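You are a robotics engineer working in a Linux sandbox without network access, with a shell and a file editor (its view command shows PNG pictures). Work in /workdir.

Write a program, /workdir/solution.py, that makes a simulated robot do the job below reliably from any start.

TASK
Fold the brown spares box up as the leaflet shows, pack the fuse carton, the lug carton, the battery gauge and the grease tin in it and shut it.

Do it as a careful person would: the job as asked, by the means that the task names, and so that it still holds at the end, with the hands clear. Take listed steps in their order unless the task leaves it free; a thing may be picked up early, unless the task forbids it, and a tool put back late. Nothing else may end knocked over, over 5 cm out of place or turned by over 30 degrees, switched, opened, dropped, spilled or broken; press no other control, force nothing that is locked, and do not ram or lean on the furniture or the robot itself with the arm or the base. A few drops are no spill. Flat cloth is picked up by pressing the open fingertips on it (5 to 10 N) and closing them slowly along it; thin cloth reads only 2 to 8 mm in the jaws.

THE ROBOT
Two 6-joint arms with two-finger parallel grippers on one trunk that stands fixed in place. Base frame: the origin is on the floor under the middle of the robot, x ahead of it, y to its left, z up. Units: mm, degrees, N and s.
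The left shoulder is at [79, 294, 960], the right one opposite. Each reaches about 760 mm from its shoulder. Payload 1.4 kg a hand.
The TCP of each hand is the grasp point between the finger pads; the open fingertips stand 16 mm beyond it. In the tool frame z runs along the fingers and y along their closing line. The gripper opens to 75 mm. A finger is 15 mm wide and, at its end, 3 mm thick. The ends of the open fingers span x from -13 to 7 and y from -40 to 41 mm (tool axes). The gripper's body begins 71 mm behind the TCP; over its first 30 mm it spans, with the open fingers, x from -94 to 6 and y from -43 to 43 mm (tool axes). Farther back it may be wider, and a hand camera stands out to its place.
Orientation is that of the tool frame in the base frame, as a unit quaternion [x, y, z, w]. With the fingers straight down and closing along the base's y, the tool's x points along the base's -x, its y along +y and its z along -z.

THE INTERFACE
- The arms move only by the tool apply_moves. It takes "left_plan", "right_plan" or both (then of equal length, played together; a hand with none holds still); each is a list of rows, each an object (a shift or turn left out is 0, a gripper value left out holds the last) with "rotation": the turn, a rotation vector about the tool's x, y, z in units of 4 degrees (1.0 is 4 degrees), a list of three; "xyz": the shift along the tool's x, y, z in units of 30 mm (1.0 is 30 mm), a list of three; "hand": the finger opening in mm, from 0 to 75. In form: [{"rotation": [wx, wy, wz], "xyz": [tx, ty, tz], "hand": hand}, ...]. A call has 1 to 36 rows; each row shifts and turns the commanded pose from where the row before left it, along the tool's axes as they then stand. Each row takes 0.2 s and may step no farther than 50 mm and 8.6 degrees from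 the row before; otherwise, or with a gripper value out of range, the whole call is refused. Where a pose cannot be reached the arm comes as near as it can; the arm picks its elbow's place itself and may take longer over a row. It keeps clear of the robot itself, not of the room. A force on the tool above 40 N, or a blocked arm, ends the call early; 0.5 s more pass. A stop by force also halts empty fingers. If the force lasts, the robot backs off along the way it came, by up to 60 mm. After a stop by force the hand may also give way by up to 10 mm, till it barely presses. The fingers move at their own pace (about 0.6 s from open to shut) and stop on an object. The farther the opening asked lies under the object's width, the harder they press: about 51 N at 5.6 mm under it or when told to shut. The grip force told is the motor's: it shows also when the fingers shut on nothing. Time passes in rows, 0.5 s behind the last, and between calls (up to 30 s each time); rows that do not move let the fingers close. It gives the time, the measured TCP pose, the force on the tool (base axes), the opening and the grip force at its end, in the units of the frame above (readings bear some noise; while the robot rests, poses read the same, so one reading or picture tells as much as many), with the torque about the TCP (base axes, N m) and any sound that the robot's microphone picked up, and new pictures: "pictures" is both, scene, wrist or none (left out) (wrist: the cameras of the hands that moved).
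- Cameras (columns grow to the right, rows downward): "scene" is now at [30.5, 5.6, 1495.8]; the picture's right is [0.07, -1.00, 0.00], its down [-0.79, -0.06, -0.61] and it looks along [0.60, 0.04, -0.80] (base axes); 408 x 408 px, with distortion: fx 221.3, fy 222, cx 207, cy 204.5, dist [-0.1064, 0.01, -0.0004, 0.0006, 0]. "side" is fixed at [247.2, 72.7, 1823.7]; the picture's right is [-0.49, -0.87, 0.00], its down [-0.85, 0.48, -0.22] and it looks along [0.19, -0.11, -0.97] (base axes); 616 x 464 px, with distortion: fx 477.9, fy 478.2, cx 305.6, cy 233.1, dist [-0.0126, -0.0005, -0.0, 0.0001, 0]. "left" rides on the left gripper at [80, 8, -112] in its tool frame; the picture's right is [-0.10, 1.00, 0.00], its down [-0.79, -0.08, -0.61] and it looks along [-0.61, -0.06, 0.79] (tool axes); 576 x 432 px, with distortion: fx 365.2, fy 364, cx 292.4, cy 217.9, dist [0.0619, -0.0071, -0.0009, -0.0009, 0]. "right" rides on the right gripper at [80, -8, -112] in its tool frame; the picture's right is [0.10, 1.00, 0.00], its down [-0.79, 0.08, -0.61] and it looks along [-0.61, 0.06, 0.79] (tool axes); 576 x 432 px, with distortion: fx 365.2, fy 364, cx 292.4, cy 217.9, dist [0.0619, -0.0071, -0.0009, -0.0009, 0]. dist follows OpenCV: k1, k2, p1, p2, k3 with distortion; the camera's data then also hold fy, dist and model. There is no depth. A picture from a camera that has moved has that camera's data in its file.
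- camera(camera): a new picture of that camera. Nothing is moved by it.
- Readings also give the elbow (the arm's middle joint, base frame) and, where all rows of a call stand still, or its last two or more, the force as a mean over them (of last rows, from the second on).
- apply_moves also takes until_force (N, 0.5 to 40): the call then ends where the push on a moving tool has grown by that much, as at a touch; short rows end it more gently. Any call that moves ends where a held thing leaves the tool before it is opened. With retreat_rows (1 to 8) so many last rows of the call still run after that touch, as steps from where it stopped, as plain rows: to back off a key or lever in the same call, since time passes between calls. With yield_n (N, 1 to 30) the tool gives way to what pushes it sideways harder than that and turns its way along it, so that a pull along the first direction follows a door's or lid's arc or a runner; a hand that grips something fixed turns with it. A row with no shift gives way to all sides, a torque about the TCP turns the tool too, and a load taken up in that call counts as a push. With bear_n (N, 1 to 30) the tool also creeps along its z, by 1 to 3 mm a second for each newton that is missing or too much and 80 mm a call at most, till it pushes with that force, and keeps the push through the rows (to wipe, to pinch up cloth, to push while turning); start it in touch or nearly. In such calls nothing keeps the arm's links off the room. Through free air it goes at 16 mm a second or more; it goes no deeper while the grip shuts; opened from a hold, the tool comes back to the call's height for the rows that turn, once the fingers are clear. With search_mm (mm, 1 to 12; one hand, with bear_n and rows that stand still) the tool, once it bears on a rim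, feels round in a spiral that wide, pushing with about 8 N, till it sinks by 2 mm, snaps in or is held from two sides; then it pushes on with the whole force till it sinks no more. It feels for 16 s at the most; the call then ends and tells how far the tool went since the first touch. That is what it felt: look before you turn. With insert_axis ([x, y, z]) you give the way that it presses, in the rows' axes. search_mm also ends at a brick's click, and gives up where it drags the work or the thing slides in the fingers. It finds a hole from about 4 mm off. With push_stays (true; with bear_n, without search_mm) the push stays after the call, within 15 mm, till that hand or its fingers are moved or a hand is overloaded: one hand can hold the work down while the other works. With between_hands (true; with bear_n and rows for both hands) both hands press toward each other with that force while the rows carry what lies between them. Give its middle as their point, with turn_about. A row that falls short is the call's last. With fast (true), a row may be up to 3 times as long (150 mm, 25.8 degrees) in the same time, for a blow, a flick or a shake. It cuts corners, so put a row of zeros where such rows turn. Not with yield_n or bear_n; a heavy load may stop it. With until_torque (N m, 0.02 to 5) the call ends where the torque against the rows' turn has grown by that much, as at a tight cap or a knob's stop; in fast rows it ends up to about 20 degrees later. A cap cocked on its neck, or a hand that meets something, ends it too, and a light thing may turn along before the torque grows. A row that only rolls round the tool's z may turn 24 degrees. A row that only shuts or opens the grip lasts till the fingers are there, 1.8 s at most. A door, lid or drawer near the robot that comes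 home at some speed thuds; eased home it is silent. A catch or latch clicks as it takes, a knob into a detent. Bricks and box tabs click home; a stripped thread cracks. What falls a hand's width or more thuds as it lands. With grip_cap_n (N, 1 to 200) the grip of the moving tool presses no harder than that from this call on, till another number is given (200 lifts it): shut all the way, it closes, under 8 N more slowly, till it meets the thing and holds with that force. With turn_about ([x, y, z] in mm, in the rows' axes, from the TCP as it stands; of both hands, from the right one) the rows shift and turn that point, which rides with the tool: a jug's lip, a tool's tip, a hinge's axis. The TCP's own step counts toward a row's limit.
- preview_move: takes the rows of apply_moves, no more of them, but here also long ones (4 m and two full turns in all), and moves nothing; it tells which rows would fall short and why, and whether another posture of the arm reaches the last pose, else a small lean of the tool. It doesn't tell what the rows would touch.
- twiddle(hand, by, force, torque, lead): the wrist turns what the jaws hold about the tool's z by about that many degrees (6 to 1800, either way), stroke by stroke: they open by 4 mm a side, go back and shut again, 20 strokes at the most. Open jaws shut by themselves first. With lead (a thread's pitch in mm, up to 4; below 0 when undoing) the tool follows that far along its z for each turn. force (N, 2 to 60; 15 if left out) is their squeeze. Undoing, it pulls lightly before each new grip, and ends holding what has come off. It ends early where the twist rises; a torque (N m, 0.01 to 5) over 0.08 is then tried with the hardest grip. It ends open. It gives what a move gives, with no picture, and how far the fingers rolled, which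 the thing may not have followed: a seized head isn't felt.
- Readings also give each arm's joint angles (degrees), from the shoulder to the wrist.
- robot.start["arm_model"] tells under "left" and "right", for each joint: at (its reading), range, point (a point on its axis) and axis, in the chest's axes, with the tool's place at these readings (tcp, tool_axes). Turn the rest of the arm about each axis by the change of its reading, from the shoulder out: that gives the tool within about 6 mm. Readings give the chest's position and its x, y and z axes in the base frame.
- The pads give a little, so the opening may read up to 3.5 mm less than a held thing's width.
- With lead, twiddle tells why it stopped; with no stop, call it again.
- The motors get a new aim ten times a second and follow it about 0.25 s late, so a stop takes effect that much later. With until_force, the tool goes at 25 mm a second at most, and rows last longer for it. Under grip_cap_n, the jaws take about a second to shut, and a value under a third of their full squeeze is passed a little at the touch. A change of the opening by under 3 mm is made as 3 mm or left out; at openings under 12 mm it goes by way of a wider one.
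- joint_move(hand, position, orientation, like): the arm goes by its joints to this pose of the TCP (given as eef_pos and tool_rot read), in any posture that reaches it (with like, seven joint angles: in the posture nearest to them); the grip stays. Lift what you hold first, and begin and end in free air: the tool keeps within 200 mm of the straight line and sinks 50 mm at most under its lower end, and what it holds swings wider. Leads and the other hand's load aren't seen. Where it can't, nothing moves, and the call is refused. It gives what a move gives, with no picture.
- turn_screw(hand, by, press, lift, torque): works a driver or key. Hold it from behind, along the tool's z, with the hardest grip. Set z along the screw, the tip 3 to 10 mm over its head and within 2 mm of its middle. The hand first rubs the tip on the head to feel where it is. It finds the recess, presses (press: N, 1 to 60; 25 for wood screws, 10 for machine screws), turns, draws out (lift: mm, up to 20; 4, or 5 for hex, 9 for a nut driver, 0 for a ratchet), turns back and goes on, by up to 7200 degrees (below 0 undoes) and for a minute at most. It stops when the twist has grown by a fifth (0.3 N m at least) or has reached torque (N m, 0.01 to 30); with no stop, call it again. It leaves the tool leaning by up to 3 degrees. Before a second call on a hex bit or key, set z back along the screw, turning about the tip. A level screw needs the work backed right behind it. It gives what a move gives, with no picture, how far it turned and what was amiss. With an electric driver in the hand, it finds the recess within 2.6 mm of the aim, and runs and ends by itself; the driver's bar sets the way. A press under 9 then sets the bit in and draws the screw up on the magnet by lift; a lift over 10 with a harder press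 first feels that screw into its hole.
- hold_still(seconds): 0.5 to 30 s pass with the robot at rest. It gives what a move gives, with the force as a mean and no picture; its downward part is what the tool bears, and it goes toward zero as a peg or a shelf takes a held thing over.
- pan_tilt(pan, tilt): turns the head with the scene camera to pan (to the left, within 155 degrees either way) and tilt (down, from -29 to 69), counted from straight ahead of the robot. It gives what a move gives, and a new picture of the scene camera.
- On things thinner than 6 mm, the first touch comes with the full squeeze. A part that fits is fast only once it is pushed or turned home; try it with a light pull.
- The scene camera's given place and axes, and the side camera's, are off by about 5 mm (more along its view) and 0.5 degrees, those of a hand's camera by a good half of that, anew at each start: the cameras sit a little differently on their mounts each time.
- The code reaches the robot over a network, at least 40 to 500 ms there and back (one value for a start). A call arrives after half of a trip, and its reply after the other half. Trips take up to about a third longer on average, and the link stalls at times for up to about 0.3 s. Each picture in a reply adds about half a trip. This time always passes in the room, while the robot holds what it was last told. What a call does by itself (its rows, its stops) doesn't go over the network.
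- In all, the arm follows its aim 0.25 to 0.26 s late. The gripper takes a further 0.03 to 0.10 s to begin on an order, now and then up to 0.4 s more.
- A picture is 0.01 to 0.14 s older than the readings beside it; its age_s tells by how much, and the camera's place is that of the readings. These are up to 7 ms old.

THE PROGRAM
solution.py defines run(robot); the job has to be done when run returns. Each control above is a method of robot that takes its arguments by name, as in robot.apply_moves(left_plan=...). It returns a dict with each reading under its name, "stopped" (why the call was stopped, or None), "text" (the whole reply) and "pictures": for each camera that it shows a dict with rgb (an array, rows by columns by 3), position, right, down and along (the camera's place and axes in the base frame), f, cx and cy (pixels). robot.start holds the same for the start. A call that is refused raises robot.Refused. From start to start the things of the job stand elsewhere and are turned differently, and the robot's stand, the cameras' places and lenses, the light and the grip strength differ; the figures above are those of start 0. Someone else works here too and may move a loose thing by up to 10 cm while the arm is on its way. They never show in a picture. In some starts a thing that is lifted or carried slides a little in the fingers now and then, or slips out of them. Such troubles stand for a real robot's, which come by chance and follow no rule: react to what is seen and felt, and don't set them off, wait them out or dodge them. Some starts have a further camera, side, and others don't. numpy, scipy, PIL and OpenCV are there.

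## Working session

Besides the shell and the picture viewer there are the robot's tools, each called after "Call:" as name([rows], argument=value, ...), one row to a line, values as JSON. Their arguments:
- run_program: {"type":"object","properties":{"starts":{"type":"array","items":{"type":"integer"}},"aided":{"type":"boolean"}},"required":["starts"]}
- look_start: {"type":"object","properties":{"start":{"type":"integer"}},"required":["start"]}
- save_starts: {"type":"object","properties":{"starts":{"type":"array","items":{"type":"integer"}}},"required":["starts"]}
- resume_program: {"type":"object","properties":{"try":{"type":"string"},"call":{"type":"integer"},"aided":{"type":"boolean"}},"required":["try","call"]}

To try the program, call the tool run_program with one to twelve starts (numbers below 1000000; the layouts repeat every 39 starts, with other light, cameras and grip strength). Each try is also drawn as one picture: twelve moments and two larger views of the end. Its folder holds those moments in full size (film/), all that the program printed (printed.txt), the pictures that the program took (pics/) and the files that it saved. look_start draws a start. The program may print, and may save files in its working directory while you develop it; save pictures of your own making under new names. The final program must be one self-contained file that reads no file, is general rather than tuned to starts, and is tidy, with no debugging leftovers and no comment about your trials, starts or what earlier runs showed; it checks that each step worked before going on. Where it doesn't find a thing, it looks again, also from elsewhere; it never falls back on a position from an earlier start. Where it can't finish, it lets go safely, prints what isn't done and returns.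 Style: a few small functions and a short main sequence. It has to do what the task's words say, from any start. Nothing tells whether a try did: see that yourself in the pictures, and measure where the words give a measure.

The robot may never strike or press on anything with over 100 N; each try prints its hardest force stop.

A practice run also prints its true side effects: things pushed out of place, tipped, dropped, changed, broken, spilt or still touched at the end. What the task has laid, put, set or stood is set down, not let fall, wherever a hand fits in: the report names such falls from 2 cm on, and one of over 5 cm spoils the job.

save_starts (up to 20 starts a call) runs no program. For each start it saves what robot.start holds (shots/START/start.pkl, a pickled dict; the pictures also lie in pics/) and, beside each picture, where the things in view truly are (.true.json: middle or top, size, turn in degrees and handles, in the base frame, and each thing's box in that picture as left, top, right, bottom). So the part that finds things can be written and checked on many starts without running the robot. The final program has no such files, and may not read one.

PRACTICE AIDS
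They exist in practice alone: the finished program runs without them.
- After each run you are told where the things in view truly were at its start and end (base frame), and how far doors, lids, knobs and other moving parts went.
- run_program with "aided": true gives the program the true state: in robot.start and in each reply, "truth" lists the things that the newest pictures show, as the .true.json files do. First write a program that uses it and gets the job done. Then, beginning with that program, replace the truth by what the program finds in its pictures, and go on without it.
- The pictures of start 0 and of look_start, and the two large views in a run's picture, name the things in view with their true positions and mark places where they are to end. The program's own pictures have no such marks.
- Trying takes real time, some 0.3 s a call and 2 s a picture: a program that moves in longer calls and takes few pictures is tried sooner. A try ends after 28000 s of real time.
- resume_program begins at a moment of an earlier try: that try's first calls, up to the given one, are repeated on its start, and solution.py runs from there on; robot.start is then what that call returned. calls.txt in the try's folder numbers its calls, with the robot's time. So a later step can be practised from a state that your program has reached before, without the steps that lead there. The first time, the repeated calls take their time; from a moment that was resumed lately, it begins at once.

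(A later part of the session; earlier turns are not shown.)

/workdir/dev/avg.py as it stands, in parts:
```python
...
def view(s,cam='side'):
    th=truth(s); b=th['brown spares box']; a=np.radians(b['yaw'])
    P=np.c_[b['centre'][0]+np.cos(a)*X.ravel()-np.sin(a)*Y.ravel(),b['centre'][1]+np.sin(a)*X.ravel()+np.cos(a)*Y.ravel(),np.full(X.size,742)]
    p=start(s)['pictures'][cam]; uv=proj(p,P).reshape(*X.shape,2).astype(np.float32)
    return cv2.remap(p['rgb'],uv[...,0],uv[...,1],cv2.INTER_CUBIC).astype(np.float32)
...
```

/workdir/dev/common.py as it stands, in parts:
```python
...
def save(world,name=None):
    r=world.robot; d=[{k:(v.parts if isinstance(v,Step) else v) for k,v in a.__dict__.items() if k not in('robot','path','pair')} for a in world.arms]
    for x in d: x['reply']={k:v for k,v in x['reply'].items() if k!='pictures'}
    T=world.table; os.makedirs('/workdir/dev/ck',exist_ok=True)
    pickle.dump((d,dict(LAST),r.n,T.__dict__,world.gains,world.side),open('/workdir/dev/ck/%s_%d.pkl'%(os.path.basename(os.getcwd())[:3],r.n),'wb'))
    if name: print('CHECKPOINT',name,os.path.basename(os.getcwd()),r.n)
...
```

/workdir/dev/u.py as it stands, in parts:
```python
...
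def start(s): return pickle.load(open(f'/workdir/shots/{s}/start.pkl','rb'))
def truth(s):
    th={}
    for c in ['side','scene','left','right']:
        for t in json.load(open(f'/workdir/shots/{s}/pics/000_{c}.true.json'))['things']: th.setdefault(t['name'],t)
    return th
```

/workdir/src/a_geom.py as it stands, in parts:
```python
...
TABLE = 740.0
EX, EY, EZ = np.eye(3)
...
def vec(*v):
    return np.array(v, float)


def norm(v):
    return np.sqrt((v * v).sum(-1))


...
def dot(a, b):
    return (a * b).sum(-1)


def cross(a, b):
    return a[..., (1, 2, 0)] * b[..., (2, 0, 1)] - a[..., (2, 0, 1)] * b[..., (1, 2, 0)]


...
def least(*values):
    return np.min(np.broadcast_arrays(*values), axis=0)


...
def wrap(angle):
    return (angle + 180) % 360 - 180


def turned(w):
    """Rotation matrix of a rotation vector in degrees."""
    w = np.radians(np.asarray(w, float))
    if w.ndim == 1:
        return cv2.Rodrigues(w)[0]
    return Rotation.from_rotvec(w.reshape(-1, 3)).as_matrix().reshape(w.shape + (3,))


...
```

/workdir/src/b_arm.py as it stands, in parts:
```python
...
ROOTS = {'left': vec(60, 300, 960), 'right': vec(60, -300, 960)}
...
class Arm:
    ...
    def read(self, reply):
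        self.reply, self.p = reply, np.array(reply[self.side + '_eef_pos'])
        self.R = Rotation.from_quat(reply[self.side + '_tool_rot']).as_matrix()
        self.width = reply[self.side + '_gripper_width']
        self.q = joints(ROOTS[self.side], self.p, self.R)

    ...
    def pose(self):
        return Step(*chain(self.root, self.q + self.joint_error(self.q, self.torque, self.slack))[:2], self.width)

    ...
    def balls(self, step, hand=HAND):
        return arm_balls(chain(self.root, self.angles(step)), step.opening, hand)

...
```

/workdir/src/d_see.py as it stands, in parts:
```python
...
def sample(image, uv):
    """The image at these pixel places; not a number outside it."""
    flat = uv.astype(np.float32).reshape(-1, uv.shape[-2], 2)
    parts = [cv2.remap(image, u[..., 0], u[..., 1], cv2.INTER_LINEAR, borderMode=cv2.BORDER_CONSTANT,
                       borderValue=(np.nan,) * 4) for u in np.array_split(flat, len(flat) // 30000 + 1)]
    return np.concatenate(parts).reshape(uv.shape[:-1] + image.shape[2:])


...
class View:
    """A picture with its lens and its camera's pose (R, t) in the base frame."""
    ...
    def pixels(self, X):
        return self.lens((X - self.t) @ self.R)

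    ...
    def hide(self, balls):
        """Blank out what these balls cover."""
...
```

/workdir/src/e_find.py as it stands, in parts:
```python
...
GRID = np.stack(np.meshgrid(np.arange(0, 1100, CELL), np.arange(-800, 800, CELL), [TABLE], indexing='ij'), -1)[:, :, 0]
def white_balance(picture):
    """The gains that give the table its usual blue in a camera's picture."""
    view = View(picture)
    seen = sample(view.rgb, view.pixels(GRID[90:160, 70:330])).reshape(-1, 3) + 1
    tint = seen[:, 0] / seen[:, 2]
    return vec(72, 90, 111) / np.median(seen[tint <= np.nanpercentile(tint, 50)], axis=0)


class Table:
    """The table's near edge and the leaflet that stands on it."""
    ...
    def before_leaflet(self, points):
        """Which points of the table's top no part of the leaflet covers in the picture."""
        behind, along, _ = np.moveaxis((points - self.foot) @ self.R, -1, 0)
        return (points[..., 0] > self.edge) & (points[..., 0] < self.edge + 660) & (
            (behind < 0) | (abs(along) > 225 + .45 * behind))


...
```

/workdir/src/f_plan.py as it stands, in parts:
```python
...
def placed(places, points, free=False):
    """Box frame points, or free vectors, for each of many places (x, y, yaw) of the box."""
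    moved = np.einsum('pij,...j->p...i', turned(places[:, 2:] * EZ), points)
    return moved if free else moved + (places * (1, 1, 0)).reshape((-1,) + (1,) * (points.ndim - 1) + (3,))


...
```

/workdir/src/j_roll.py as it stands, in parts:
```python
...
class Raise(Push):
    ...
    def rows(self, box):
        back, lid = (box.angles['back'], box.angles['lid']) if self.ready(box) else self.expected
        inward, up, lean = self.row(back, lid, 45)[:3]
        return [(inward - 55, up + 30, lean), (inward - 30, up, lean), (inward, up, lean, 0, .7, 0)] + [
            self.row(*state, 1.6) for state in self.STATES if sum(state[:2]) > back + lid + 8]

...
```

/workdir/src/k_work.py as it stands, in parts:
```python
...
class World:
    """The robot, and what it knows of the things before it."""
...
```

```bash
cd /workdir/dev && cat u.py S.py mont.py; cat > v4.py <<'E'
exec(open('S.py').read()); import u
from PIL import Image
N=('fuse carton','lug carton','battery gauge','grease tin'); rows={n:[] for n in N}; sc={n:[] for n in N}
for s in range(39):
    st=u.start(s); tr=u.truth(s); line=[]
    for n in N:
        if n not in tr: line.append('   -   '); continue
        c=vec(*tr[n]['centre']); root=ROOTS['left' if c[1]>0 else 'right']; d=(c-root)[:2]
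        line.append('(%3d,%4d) r%3d a%3d'%(c[0],c[1],norm(d),abs(wrap(2*(tr[n]['yaw']-np.degrees(np.arctan2(d[1],d[0]))))/2)))
        for cam in ('left','right','scene'):
            p=st['pictures'][cam]; v=View(p); Y=(c-v.t)@v.R; uv=v.pixels(c); r=int(60*v.f[0]/Y[2]) if Y[2]>50 else 999
            if r<uv[0]<p['rgb'].shape[1]-r and r<uv[1]<p['rgb'].shape[0]-r:
                (sc if cam=='scene' else rows)[n].append(cv2.resize(p['rgb'][int(uv[1])-r:int(uv[1])+r,int(uv[0])-r:int(uv[0])+r],(120,120) if cam!='scene' else (60,60),interpolation=cv2.INTER_CUBIC))
    print(s,' | '.join(line))
im=np.zeros((4*120+8*60,1200,3),np.uint8)
for i,n in enumerate(N):
    for j,a in enumerate(rows[n][:10]): im[i*120:i*120+120,j*120:j*120+120]=a
    for j,a in enumerate(sc[n]): y=480+(2*i+j//20)*60; im[y:y+60,j%20*60:j%20*60+60]=a
Image.fromarray(im).save('/tmp/m.png')
E
python3 v4.py
```

```text
import numpy as np, cv2, json, pickle
def Kd(p): return np.array([[p['f'],0,p['cx']],[0,p.get('fy',p['f']),p['cy']],[0,0,1.]]), np.array(p.get('dist',[0]*5),float)
def axes(p): return np.array([p['right'],p['down'],p['along']],float)
def rays(p,uv):
    K,d=Kd(p); n=cv2.undistortPointsIter(np.array(uv,float).reshape(-1,1,2),K,d,None,None,(3,30,1e-9)).reshape(-1,2)
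    return np.c_[n,np.ones(len(n))]@axes(p)
def onz(p,uv,z):
    r=rays(p,uv); c=np.array(p['position'],float); return c+r*((z-c[2])/r[:,2])[:,None]
def proj(p,X):
    K,d=Kd(p); Y=(np.array(X,float).reshape(-1,3)-np.array(p['position']))@axes(p).T
    return cv2.projectPoints(Y,np.zeros(3),np.zeros(3),K,d)[0].reshape(-1,2)
def tri(obs):
    A=np.zeros((3,3));b=np.zeros(3)
    for p,uv in obs:
        r=rays(p,[uv])[0]; r/=np.linalg.norm(r); M=np.eye(3)-np.outer(r,r); A+=M; b+=M@np.array(p['position'])
    return np.linalg.solve(A,b)
def load(path):
    p=json.load(open(path[:-4]+'.json')); p['rgb']=cv2.imread(path)[...,::-1].copy(); return p
def start(s): return pickle.load(open(f'/workdir/shots/{s}/start.pkl','rb'))
def truth(s):
    th={}
    for c in ['side','scene','left','right']:
        for t in json.load(open(f'/workdir/shots/{s}/pics/000_{c}.true.json'))['things']: th.setdefault(t['name'],t)
    return th
import glob as _g,sys,pickle
for _f in sorted(_g.glob('/workdir/src/[a-y]_*.py')): exec(compile(open(_f).read(),_f,'exec'))
np.set_printoptions(suppress=True,linewidth=200,precision=1)
import sys,glob,cv2,numpy as np,os
# mont.py run cam first last step cols [y0 y1 x0 x1] [scale]
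a=sys.argv[1:]
run=sorted(glob.glob('/workdir/runs/*'))[-1] if a[0]=='-' else glob.glob(f'/workdir/runs/{a[0]}*')[0]
fs=sorted(glob.glob(f'{run}/pics/*_{a[1]}.png'))
fs=[fs[int(i)] for i in a[2].split(',')] if ',' in a[2] else fs[slice(*[int(x) if x else None for x in a[2].split(':')])]
cols=int(a[3]); ims=[]
for f in fs:
    im=cv2.imread(f)
    if len(a)>7: im=im[int(a[4]):int(a[5]),int(a[6]):int(a[7])]
    sc=float(a[-1]) if len(a) in (5,9) else 1
    im=cv2.resize(im,None,fx=sc,fy=sc,interpolation=cv2.INTER_CUBIC if sc>1 else cv2.INTER_AREA); cv2.putText(im,os.path.basename(f)[:-4],(2,12),0,.45,(0,255,255),1); ims.append(im)
h=max(i.shape[0] for i in ims);w=max(i.shape[1] for i in ims)
ims=[cv2.copyMakeBorder(i,0,h-i.shape[0],0,w-i.shape[1],0) for i in ims]
while len(ims)%cols: ims.append(ims[0]*0)
cv2.imwrite('/tmp/m.png',np.vstack([np.hstack(ims[i:i+cols]) for i in range(0,len(ims),cols)]))
0 (366, 419) r328 a 37 | (524, 359) r467 a 38 | (457,-380) r404 a 60 | (522,-293) r462 a 41
1 (310, 347) r254 a 38 | (359, 444) r331 a 64 | (385,-407) r342 a 24 | (508,-290) r448 a 65
2 (561, 364) r505 a 84 | (405, 357) r349 a 53 | (330,-270) r271 a 66 | (483,-333) r424 a  8
3 (478, 471) r451 a 21 | (299, 533) r333 a 70 | (371,-257) r313 a 40 | (263,-168) r242 a 27
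4 (437, 458) r408 a 15 | (388, 312) r328 a 89 | (380,-229) r327 a  4 | (493,-338) r434 a 21
5 (310, 313) r250 a 59 | (483, 388) r432 a 77 | (499,-364) r443 a 11 | (405,-412) r362 a 83
6 (219, 288) r159 a 54 | (345, 387) r297 a 25 | (235,-315) r175 a 58 | (404,-262) r346 a 11
7 (267, 338) r210 a 84 | (358, 361) r304 a 55 | (376,-373) r324 a 71 | (575,-278) r515 a 38
8 (303, 544) r344 a 52 | (391, 525) r400 a 55 | (343,-198) r300 a 21 | (547,-223) r493 a 13
9 (533, 390) r481 a 74 | (343, 433) r312 a 28 | (345,-242) r290 a 13 | (457,-271) r398 a  0
10 (434, 293) r374 a 12 | (615, 373) r559 a 26 | (460,-381) r408 a 67 | (595,-325) r535 a 32
11 (408, 466) r385 a 75 | (289, 441) r268 a 21 | (357,-307) r297 a 62 | (282, -63) r324 a 14
12 (320, 346) r264 a 19 | (531, 390) r479 a 24 | (582,-325) r522 a 64 | (401,-422) r362 a 74
13 (278, 399) r239 a 60 | (536, 266) r477 a 82 | (533,-243) r476 a  1 | (256,-155) r243 a 67
14 (454, 372) r400 a 33 | (296, 426) r267 a 64 | (245,-343) r189 a 45 | (630,-173) r583 a 73
15 (394, 507) r392 a 43 | (550, 574) r561 a 65 | (494,-172) r452 a 18 | (606,-201) r554 a 33
16 (321, 224) r271 a 77 | (390, 381) r339 a 70 | (484,-320) r424 a 51 | (372,-406) r329 a  2
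17 (490, 477) r465 a 72 | (646, 430) r600 a 61 | (472,-341) r414 a 47 | (564,-354) r506 a 32
18 (333, 399) r290 a 85 | (553, 341) r494 a  7 | (589,-297) r529 a 24 | (395,-316) r335 a 53
19 (422, 412) r378 a 33 | (288, 296) r228 a 80 | (296,-311) r236 a  1 | (452,-392) r402 a 54
20 (377, 299) r317 a 10 | (718, 323) r658 a 81 | (680,-226) r624 a 49 | (560,-322) r500 a 37
21 (368, 482) r357 a  5 | (485, 449) r450 a 86 | (356,-191) r315 a  9 | (273,-133) r270 a 73
22 (321, 367) r269 a 76 | (345, 619) r427 a 21 | (325,-111) r325 a  3 | (508,-265) r449 a 49
23 (254, 491) r272 a 62 | (397, 516) r400 a 65 | (486,-303) r426 a 89 | (571,-219) r517 a 40
24 (415, 484) r399 a 10 | (534, 491) r511 a 43 | (454,-149) r421 a  3 | (498,-251) r440 a 22
25 (435, 382) r383 a 87 | (561, 446) r521 a 64 | (424,-261) r366 a 80 | (545,-389) r493 a 64
26 (542, 558) r546 a 33 | (569, 439) r527 a 13 | (660,-157) r616 a 47 | (577,-249) r519 a 79
27 (512, 329) r452 a  8 | (672, 309) r612 a 65 | (400,-303) r340 a 72 | (517,-355) r460 a 14
28 (239, 320) r180 a 71 | (510, 255) r452 a 24 | (262,-405) r227 a 77 | (457,-391) r407 a  5
29 (353, 467) r337 a  6 | (565, 408) r516 a 16 | (593,-176) r547 a 26 | (473,-332) r414 a 32
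30 (422, 456) r394 a 25 | (594, 386) r540 a  4 | (421,-231) r367 a 82 | (583,-252) r525 a 29
31 (374, 384) r325 a 78 | (449, 391) r399 a 64 | (367,-271) r308 a 74 | (459,-280) r399 a  9
32 (569, 419) r522 a 75 | (382, 342) r324 a  1 | (536,-354) r479 a 58 | (436,-304) r376 a 63
33 (378, 274) r319 a 83 | (563, 288) r503 a 35 | (499,-423) r455 a 49 | (359,-382) r310 a 42
34 (313, 402) r272 a 52 | (545, 356) r488 a 83 | (351,-420) r314 a 78 | (555,-393) r503 a  5
35 (510, 393) r459 a 65 | (418, 312) r358 a 88 | (521,-421) r476 a 73 | (720,-405) r668 a 10
36 (361, 333) r302 a 80 | (597, 315) r537 a 11 | (303,-345) r247 a 86 | (405,-280) r345 a 16
37 (368, 317) r308 a 32 | (392, 462) r369 a 48 | (290,-327) r231 a 50 | (484,-286) r424 a 41
38 (302, 289) r242 a 54 | (467, 270) r408 a  7 | (244,-471) r251 a 82 | (543,-339) r484 a 83
```

View /tmp/m.png

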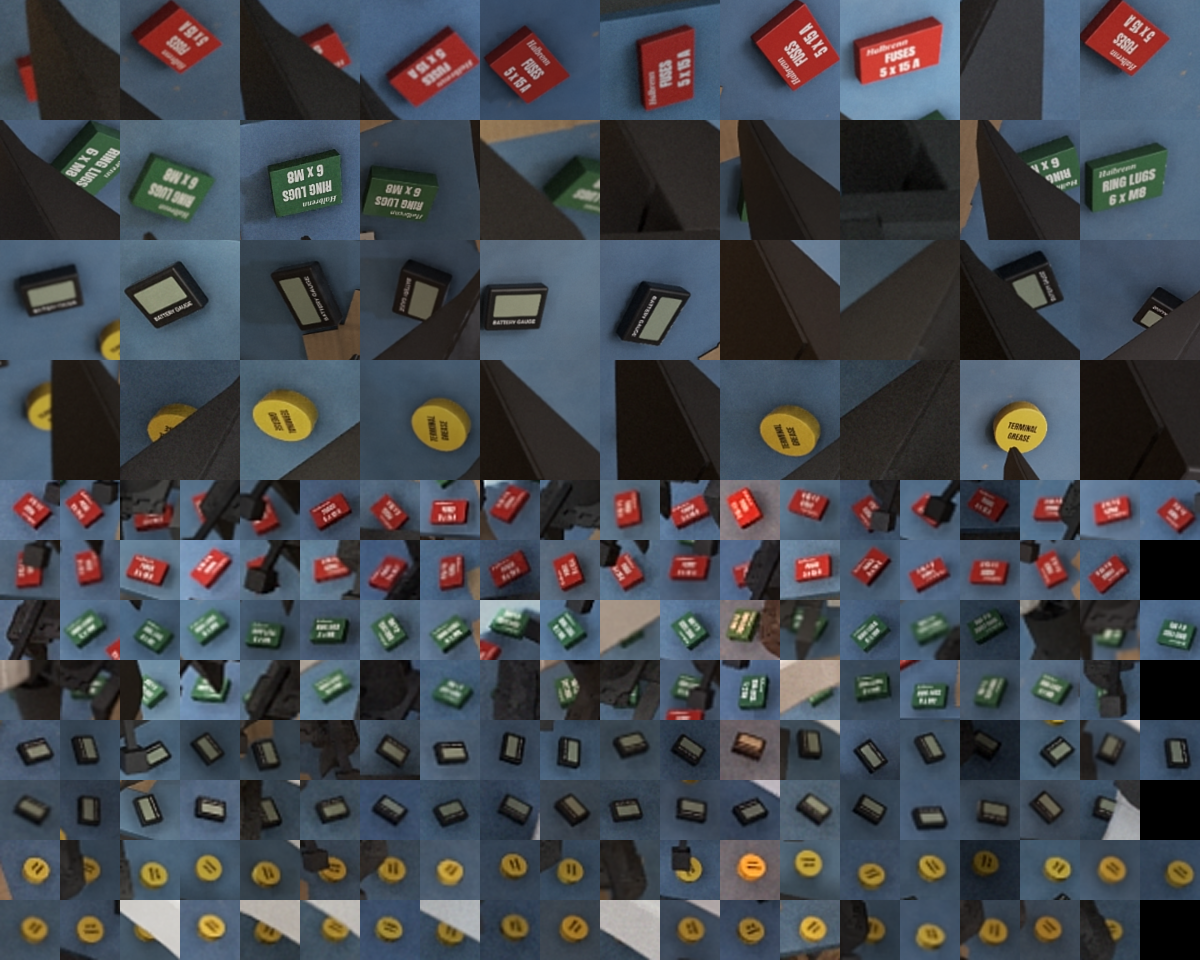

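```bash
cd /workdir
git mv 2>/dev/null; mv src/k_work.py src/m_work.py; cat > src/k_items.py <<'E'
# ---------------------------------------------------------------- the items
# name: length, width, height; its place in the box (x, y); the side that the fingers close along (0 length, 1 width)

ITEMS = {'fuse carton': ((70, 45, 18), (-43, -19), 1), 'lug carton': ((65, 48, 20), (43, -21), 1),
         'battery gauge': ((58, 42, 20), (-41, 46), 0), 'grease tin': ((50, 50, 19), (43, 44), 1)}


def likeness(view, name):
    """From -1 to 1: how much each pixel has an item's colour."""
    red, green, blue = np.moveaxis(view.rgb / (view.rgb.sum(2, keepdims=True) + 30), 2, 0)
    like = {'fuse carton': (red - green - .24) / .08, 'lug carton': (green - np.maximum(red, blue) - .015) / .04,
            'grease tin': (green - blue - .17) / .05,
            'battery gauge': least((.06 - abs(view.brown)) / .03, (.1 - green + red) / .03)}[name]
    return (like + 0 * view.brown).clip(-1, 1).astype(np.float32)


class Item:
    """A thing to pack, and where it lies."""

    def __init__(self, name, x, y, yaw, floor=TABLE):
        self.name, self.floor, (self.size, self.berth, self.side) = name, floor, ITEMS[name]
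        self.x, self.y, self.yaw = self.place = vec(x, y, yaw)
        self.round = self.size[0] == self.size[1]

    def rim(self):
        """Points round the item's outline, and the way out at each."""
        if self.round:
            out = turned(np.arange(0, 360, 10)[:, None] * EZ)[..., 0]
            return out * self.size[0] / 2, out
        out = np.repeat([EX, EY, -EX, -EY], 9, axis=0)
        return (out + cross(EZ, out) * np.tile(np.linspace(-.85, .85, 9), 4)[:, None]) * self.size / 2, out

    def fitted(self, view, reach, turn=90):
        """The item where its outline best fits a picture, within a reach of this place, and how well (0 to 1)."""
        like, (rim, out), best = likeness(view, self.name), self.rim(), self.place
        pixel, turn = norm(view.t - (self.x, self.y, self.floor)) / view.f[0], 0 if self.round else turn
        for part in (1, .3, .1, .03):
            steps = np.linspace(-part, part, 13 if part == 1 else 7)
            tried = best + np.array(list(itertools.product(reach * steps, reach * steps, np.unique(turn * steps))))
            P, n = placed(tried, rim) + self.floor * EZ, placed(tried, out, True)
            P[..., 2] += self.size[2] * (dot(view.t - P, n) < 0)
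            d = max(pixel, reach * part / 6, 1)
            inner, outer = (sample(like, view.pixels(P + k * d * n)) for k in (-1.3, 1.3))
            near_in, near_out = (sample(like, view.pixels(P + k * d * n)) for k in (-.5, .5))
            score = np.nan_to_num(np.minimum(inner, -outer) + .25 * (near_in - near_out)).mean(1)
            best = tried[score.argmax()]
        return Item(self.name, *best, self.floor), score.max() / 1.5

    def turns(self, side):
        """The hand's turns against the item that close the fingers along this side."""
        return np.arange(0, 360, 30) if self.round else vec(90, 270) - 90 * side


def spot_item(view, name, allowed):
    """An item found anywhere on these cells of the table, or None."""
    like = np.nan_to_num(sample(likeness(view, name), view.pixels(GRID + 14 * EZ))).clip(0, 1)
    score = (2 * cv2.blur(like, (11, 11)) - 1.5 * cv2.blur(like, (27, 27))) * allowed
    found = []
    for _ in range(3):
        i, j = np.unravel_index(score.argmax(), score.shape)
        found.append(Item(name, *GRID[i, j, :2], 0).fitted(view, 18))
        score[max(i - 12, 0):i + 13, max(j - 12, 0):j + 13] = 0
    return max(found, key=lambda option: option[1])
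E
cd dev; cat > v5.py <<'E'
exec(open('S.py').read()); import u,time
class Rb:
    def __init__(s,st): s.start=st
for s in range(39):
    st=u.start(s); tr=u.truth(s); w=World(Rb(st)); pic=st['pictures']['scene']; v=View(pic,white_balance(pic))
    for a in w.arms:
        B=a.balls(a.pose()); B[-6:,3]=55; v.hide(B)
    T=Table(v); allowed=T.before_leaflet(GRID); line=[]; t0=time.time()
    for n in ITEMS:
        it,sc=spot_item(v,n,allowed); c=tr[n]['centre']; vis=np.isfinite(sample(v.brown,v.pixels(vec(*c)+np.array([[30,0,0],[-30,0,0],[0,30,0],[0,-30,0]])))).mean()
        line.append('%4d %4d %3d s%.2f %s'%(it.x-c[0],it.y-c[1],0 if it.round else wrap(2*(it.yaw-tr[n]['yaw']))/2,sc,' ' if vis==1 else 'H'))
    print('%2d'%s,' | '.join(line),'%.1f'%(time.time()-t0))
E
python3 v5.py
```

```text
 0   15  -17  88 s0.17 H | -549 -1184  82 s0.00 H |   -6  -12  87 s0.14   |   -2   -3   0 s0.03   0.5
 1    7   12   2 s0.19 H | -384 -1269 -89 s0.00 H |  200  553 -79 s0.06 H | -533 -535   0 s0.00 H 0.5
 2 -586 -1189 -51 s0.00 H |   -6   -2   0 s0.45 H |   77  638 -60 s0.26 H | -508 -492   0 s0.00 H 0.5
 3 -503 -1296   7 s0.00 H | -324 -1358  77 s0.00 H |  197  342 -42 s0.11 H | -288 -657   0 s0.00   0.4
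 4 -462 -1283  13 s0.00 H |   -7   13   0 s0.45   |   -4   15  -2 s0.32 H | -518 -487   0 s0.00 H 0.5
 5    2    3   0 s0.47   | -508 -1213 -37 s0.00 H |  212  209 -75 s0.07 H |    7    0   0 s0.19 H 0.4
 6   -3    1  -1 s0.26   |    1   -2 -69 s0.10 H |    1   -5  -3 s0.49   |    5   -7   0 s0.06 H 0.5
 7   -2    2   0 s0.27   |   -1    1   1 s0.56   |   12    2 -89 s0.16   | -600 -547   0 s0.00   0.4
 8 -328 -1369  58 s0.00 H | -416 -1350 -38 s0.00 H |    9  -12  88 s0.11   |   14   -4   0 s0.06   0.4
 9 -558 -1215 -64 s0.00 H |    6   12   1 s0.28 H |    1   15  83 s0.27   |    4    1   0 s0.19 H 0.5
10 -459 -1118  40 s0.00 H | -640 -1198  17 s0.00 H |  376 -398  34 s0.11 H | -620 -500   0 s0.00 H 0.5
11   12   15  84 s0.20 H |    2    4   3 s0.50   |  348  715  38 s0.02 H | -307 -762   0 s0.00 H 0.4
12   10   15  -2 s0.28   | -556 -1215  65 s0.00 H |   14    2   0 s0.61   |   11   -1   0 s0.02   0.4
13 -303 -1224 -33 s0.00   | -561 -1091 -26 s0.00 H |  156 -460 -17 s0.22 H |   17   12   0 s0.19 H 0.3
14    4    8  -2 s0.05 H |   -3    2  -1 s0.59   |  -12    5   1 s0.34   | -655 -652   0 s0.00   0.4
15 -419 -1332 -23 s0.00 H | -575 -1399  87 s0.00 H |    0   13  88 s0.12   | -631 -624   0 s0.00   0.3
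16 -346 -1049  -9 s0.00 H | -415 -1206 -71 s0.00 H |  254 -471 -70 s0.05 H | -397 -419   0 s0.00 H 0.4
17 -515 -1302 -43 s0.00 H | -671 -1255 -79 s0.00 H |   13   -7  86 s0.18   | -589 -471   0 s0.00   0.4
18    5    0   5 s0.16   | -578 -1166  54 s0.00 H |  103  252  80 s0.07 H |   10   -4   0 s0.21 H 0.4
19    0  -10   0 s0.18 H |   -5  -10   1 s0.49   |   -3  -26 -86 s0.16   | -477 -433   0 s0.00 H 0.4
20  -15  -20  62 s0.10 H | -743 -1148 -32 s0.00 H |   16   -6   3 s0.20   | -585 -503   0 s0.00   0.4
21 -393 -1307  15 s0.00 H | -510 -1274 -54 s0.00 H |  279 -414 -32 s0.19 H | -298 -692   0 s0.00   0.4
22 -346 -1192 -39 s0.00   | -370 -1444 -18 s0.00 H |    2   12   1 s0.27   | -533 -560   0 s0.00 H 0.4
23    9    7   0 s0.34   | -422 -1341 -46 s0.00 H |    9    2 -30 s0.16   | -596 -606   0 s0.00   0.4
24 -440 -1309  13 s0.00 H | -559 -1316  73 s0.00 H |  167 -618 -57 s0.19 H | -523 -574   0 s0.00 H 0.4
25   -4  -33 -50 s0.01 H | -586 -1271 -80 s0.00 H |  282 -434  55 s0.09 H | -570 -436   0 s0.00 H 0.4
26 -567 -1383  56 s0.00 H | -594 -1264  49 s0.00 H |   -4    5  11 s0.21   | -602 -576   0 s0.00   0.4
27    2    2   0 s0.06   |    0    1   0 s0.19   |  215 -488  19 s0.20 H | -542 -470   0 s0.00 H 0.4
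28    5    5   1 s0.54   | -535 -1080  81 s0.00 H |  -27  -82   7 s-0.02   |    8  -14   0 s0.17 H 0.4
29 -378 -1292  15 s0.00 H | -590 -1233  22 s0.00 H |    6   -4  23 s0.17   |    6   -6   0 s0.07   0.4
30 -447 -1281   2 s0.00 H | -619 -1211  37 s0.00 H |  224  311 -45 s0.17 H | -608 -573   0 s0.00 H 0.4
31    9    3   3 s0.25 H |    6    5  -3 s0.05 H |  402  333 -20 s0.23 H | -484 -545   0 s0.00 H 0.4
32 -594 -1244 -66 s0.00 H |   -5    7  84 s0.20 H |  135  581  38 s0.14 H | -461 -521   0 s0.00 H 0.4
33 -403 -1099 -40 s0.00 H |   84  468 -73 s0.11 H |   10  -10   9 s0.16   | -384 -443   0 s0.00   0.4
34   10    5  -2 s0.42   |   11    2   0 s0.61   |  221  787 -50 s0.10   | -580 -432   0 s0.00 H 0.3
35   -4    4   0 s0.27   |   -7    1  -1 s0.59   |   -5 1116  82 s0.19   | -745 -420   0 s0.00   0.3
36    0    4   2 s0.26   |    2    4  -1 s0.49   |  301  657   6 s0.06 H |    0   -7   0 s0.14 H 0.4
37   -5    8  81 s0.02 H |   17   -3 -87 s0.21 H |   11    3   1 s0.25   |    0   -1   0 s0.05 H 0.4
38   -2    5   2 s0.37   |  -25    4   2 s0.01 H |  340  416  28 s0.09 H | -568 -486   0 s0.00 H 0.3
```

```bash
cd /workdir && ls && ls src dev && wc -l src/*
```

```text
dev
old
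pics
runs
shots
solution.py
src
start0
dev:
S.py
__pycache__
avg.npy
avg.py
build.py
cal
ck
common.py
errfit.py
fitlog.py
fits.pkl
fric.py
kin.py
lib.py
lp.py
mont.py
o1.py
o2.py
o3.py
off.py
offcal.py
p
pl.py
prev.pkl
prev.py
r2.py
r3.py
reach.py
rect.py
rl.py
stiff.py
t1.py
t10.py
t11.py
t12.py
t13.py
t14.py
t15.py
t16.py
t17.py
t18.py
t19.py
t2.py
t20.py
t21.py
t22.py
t23.py
t3.py
t4.py
t5.py
t6.py
t7.py
t8.py
t9.py
tables.pkl
tips.py
u.py
v1.py
v2.py
v3.py
v4.py
v5.py
vis.py

src:
a_geom.py
b_arm.py
c_box.py
d_see.py
e_find.py
f_plan.py
g_move.py
h_cal.py
i_fold.py
j_roll.py
k_items.py
m_work.py
  178 src/a_geom.py
  163 src/b_arm.py
  125 src/c_box.py
  203 src/d_see.py
   62 src/e_find.py
  148 src/f_plan.py
   50 src/g_move.py
   71 src/h_cal.py
  251 src/i_fold.py
  199 src/j_roll.py
   63 src/k_items.py
   56 src/m_work.py
 1569 total
```

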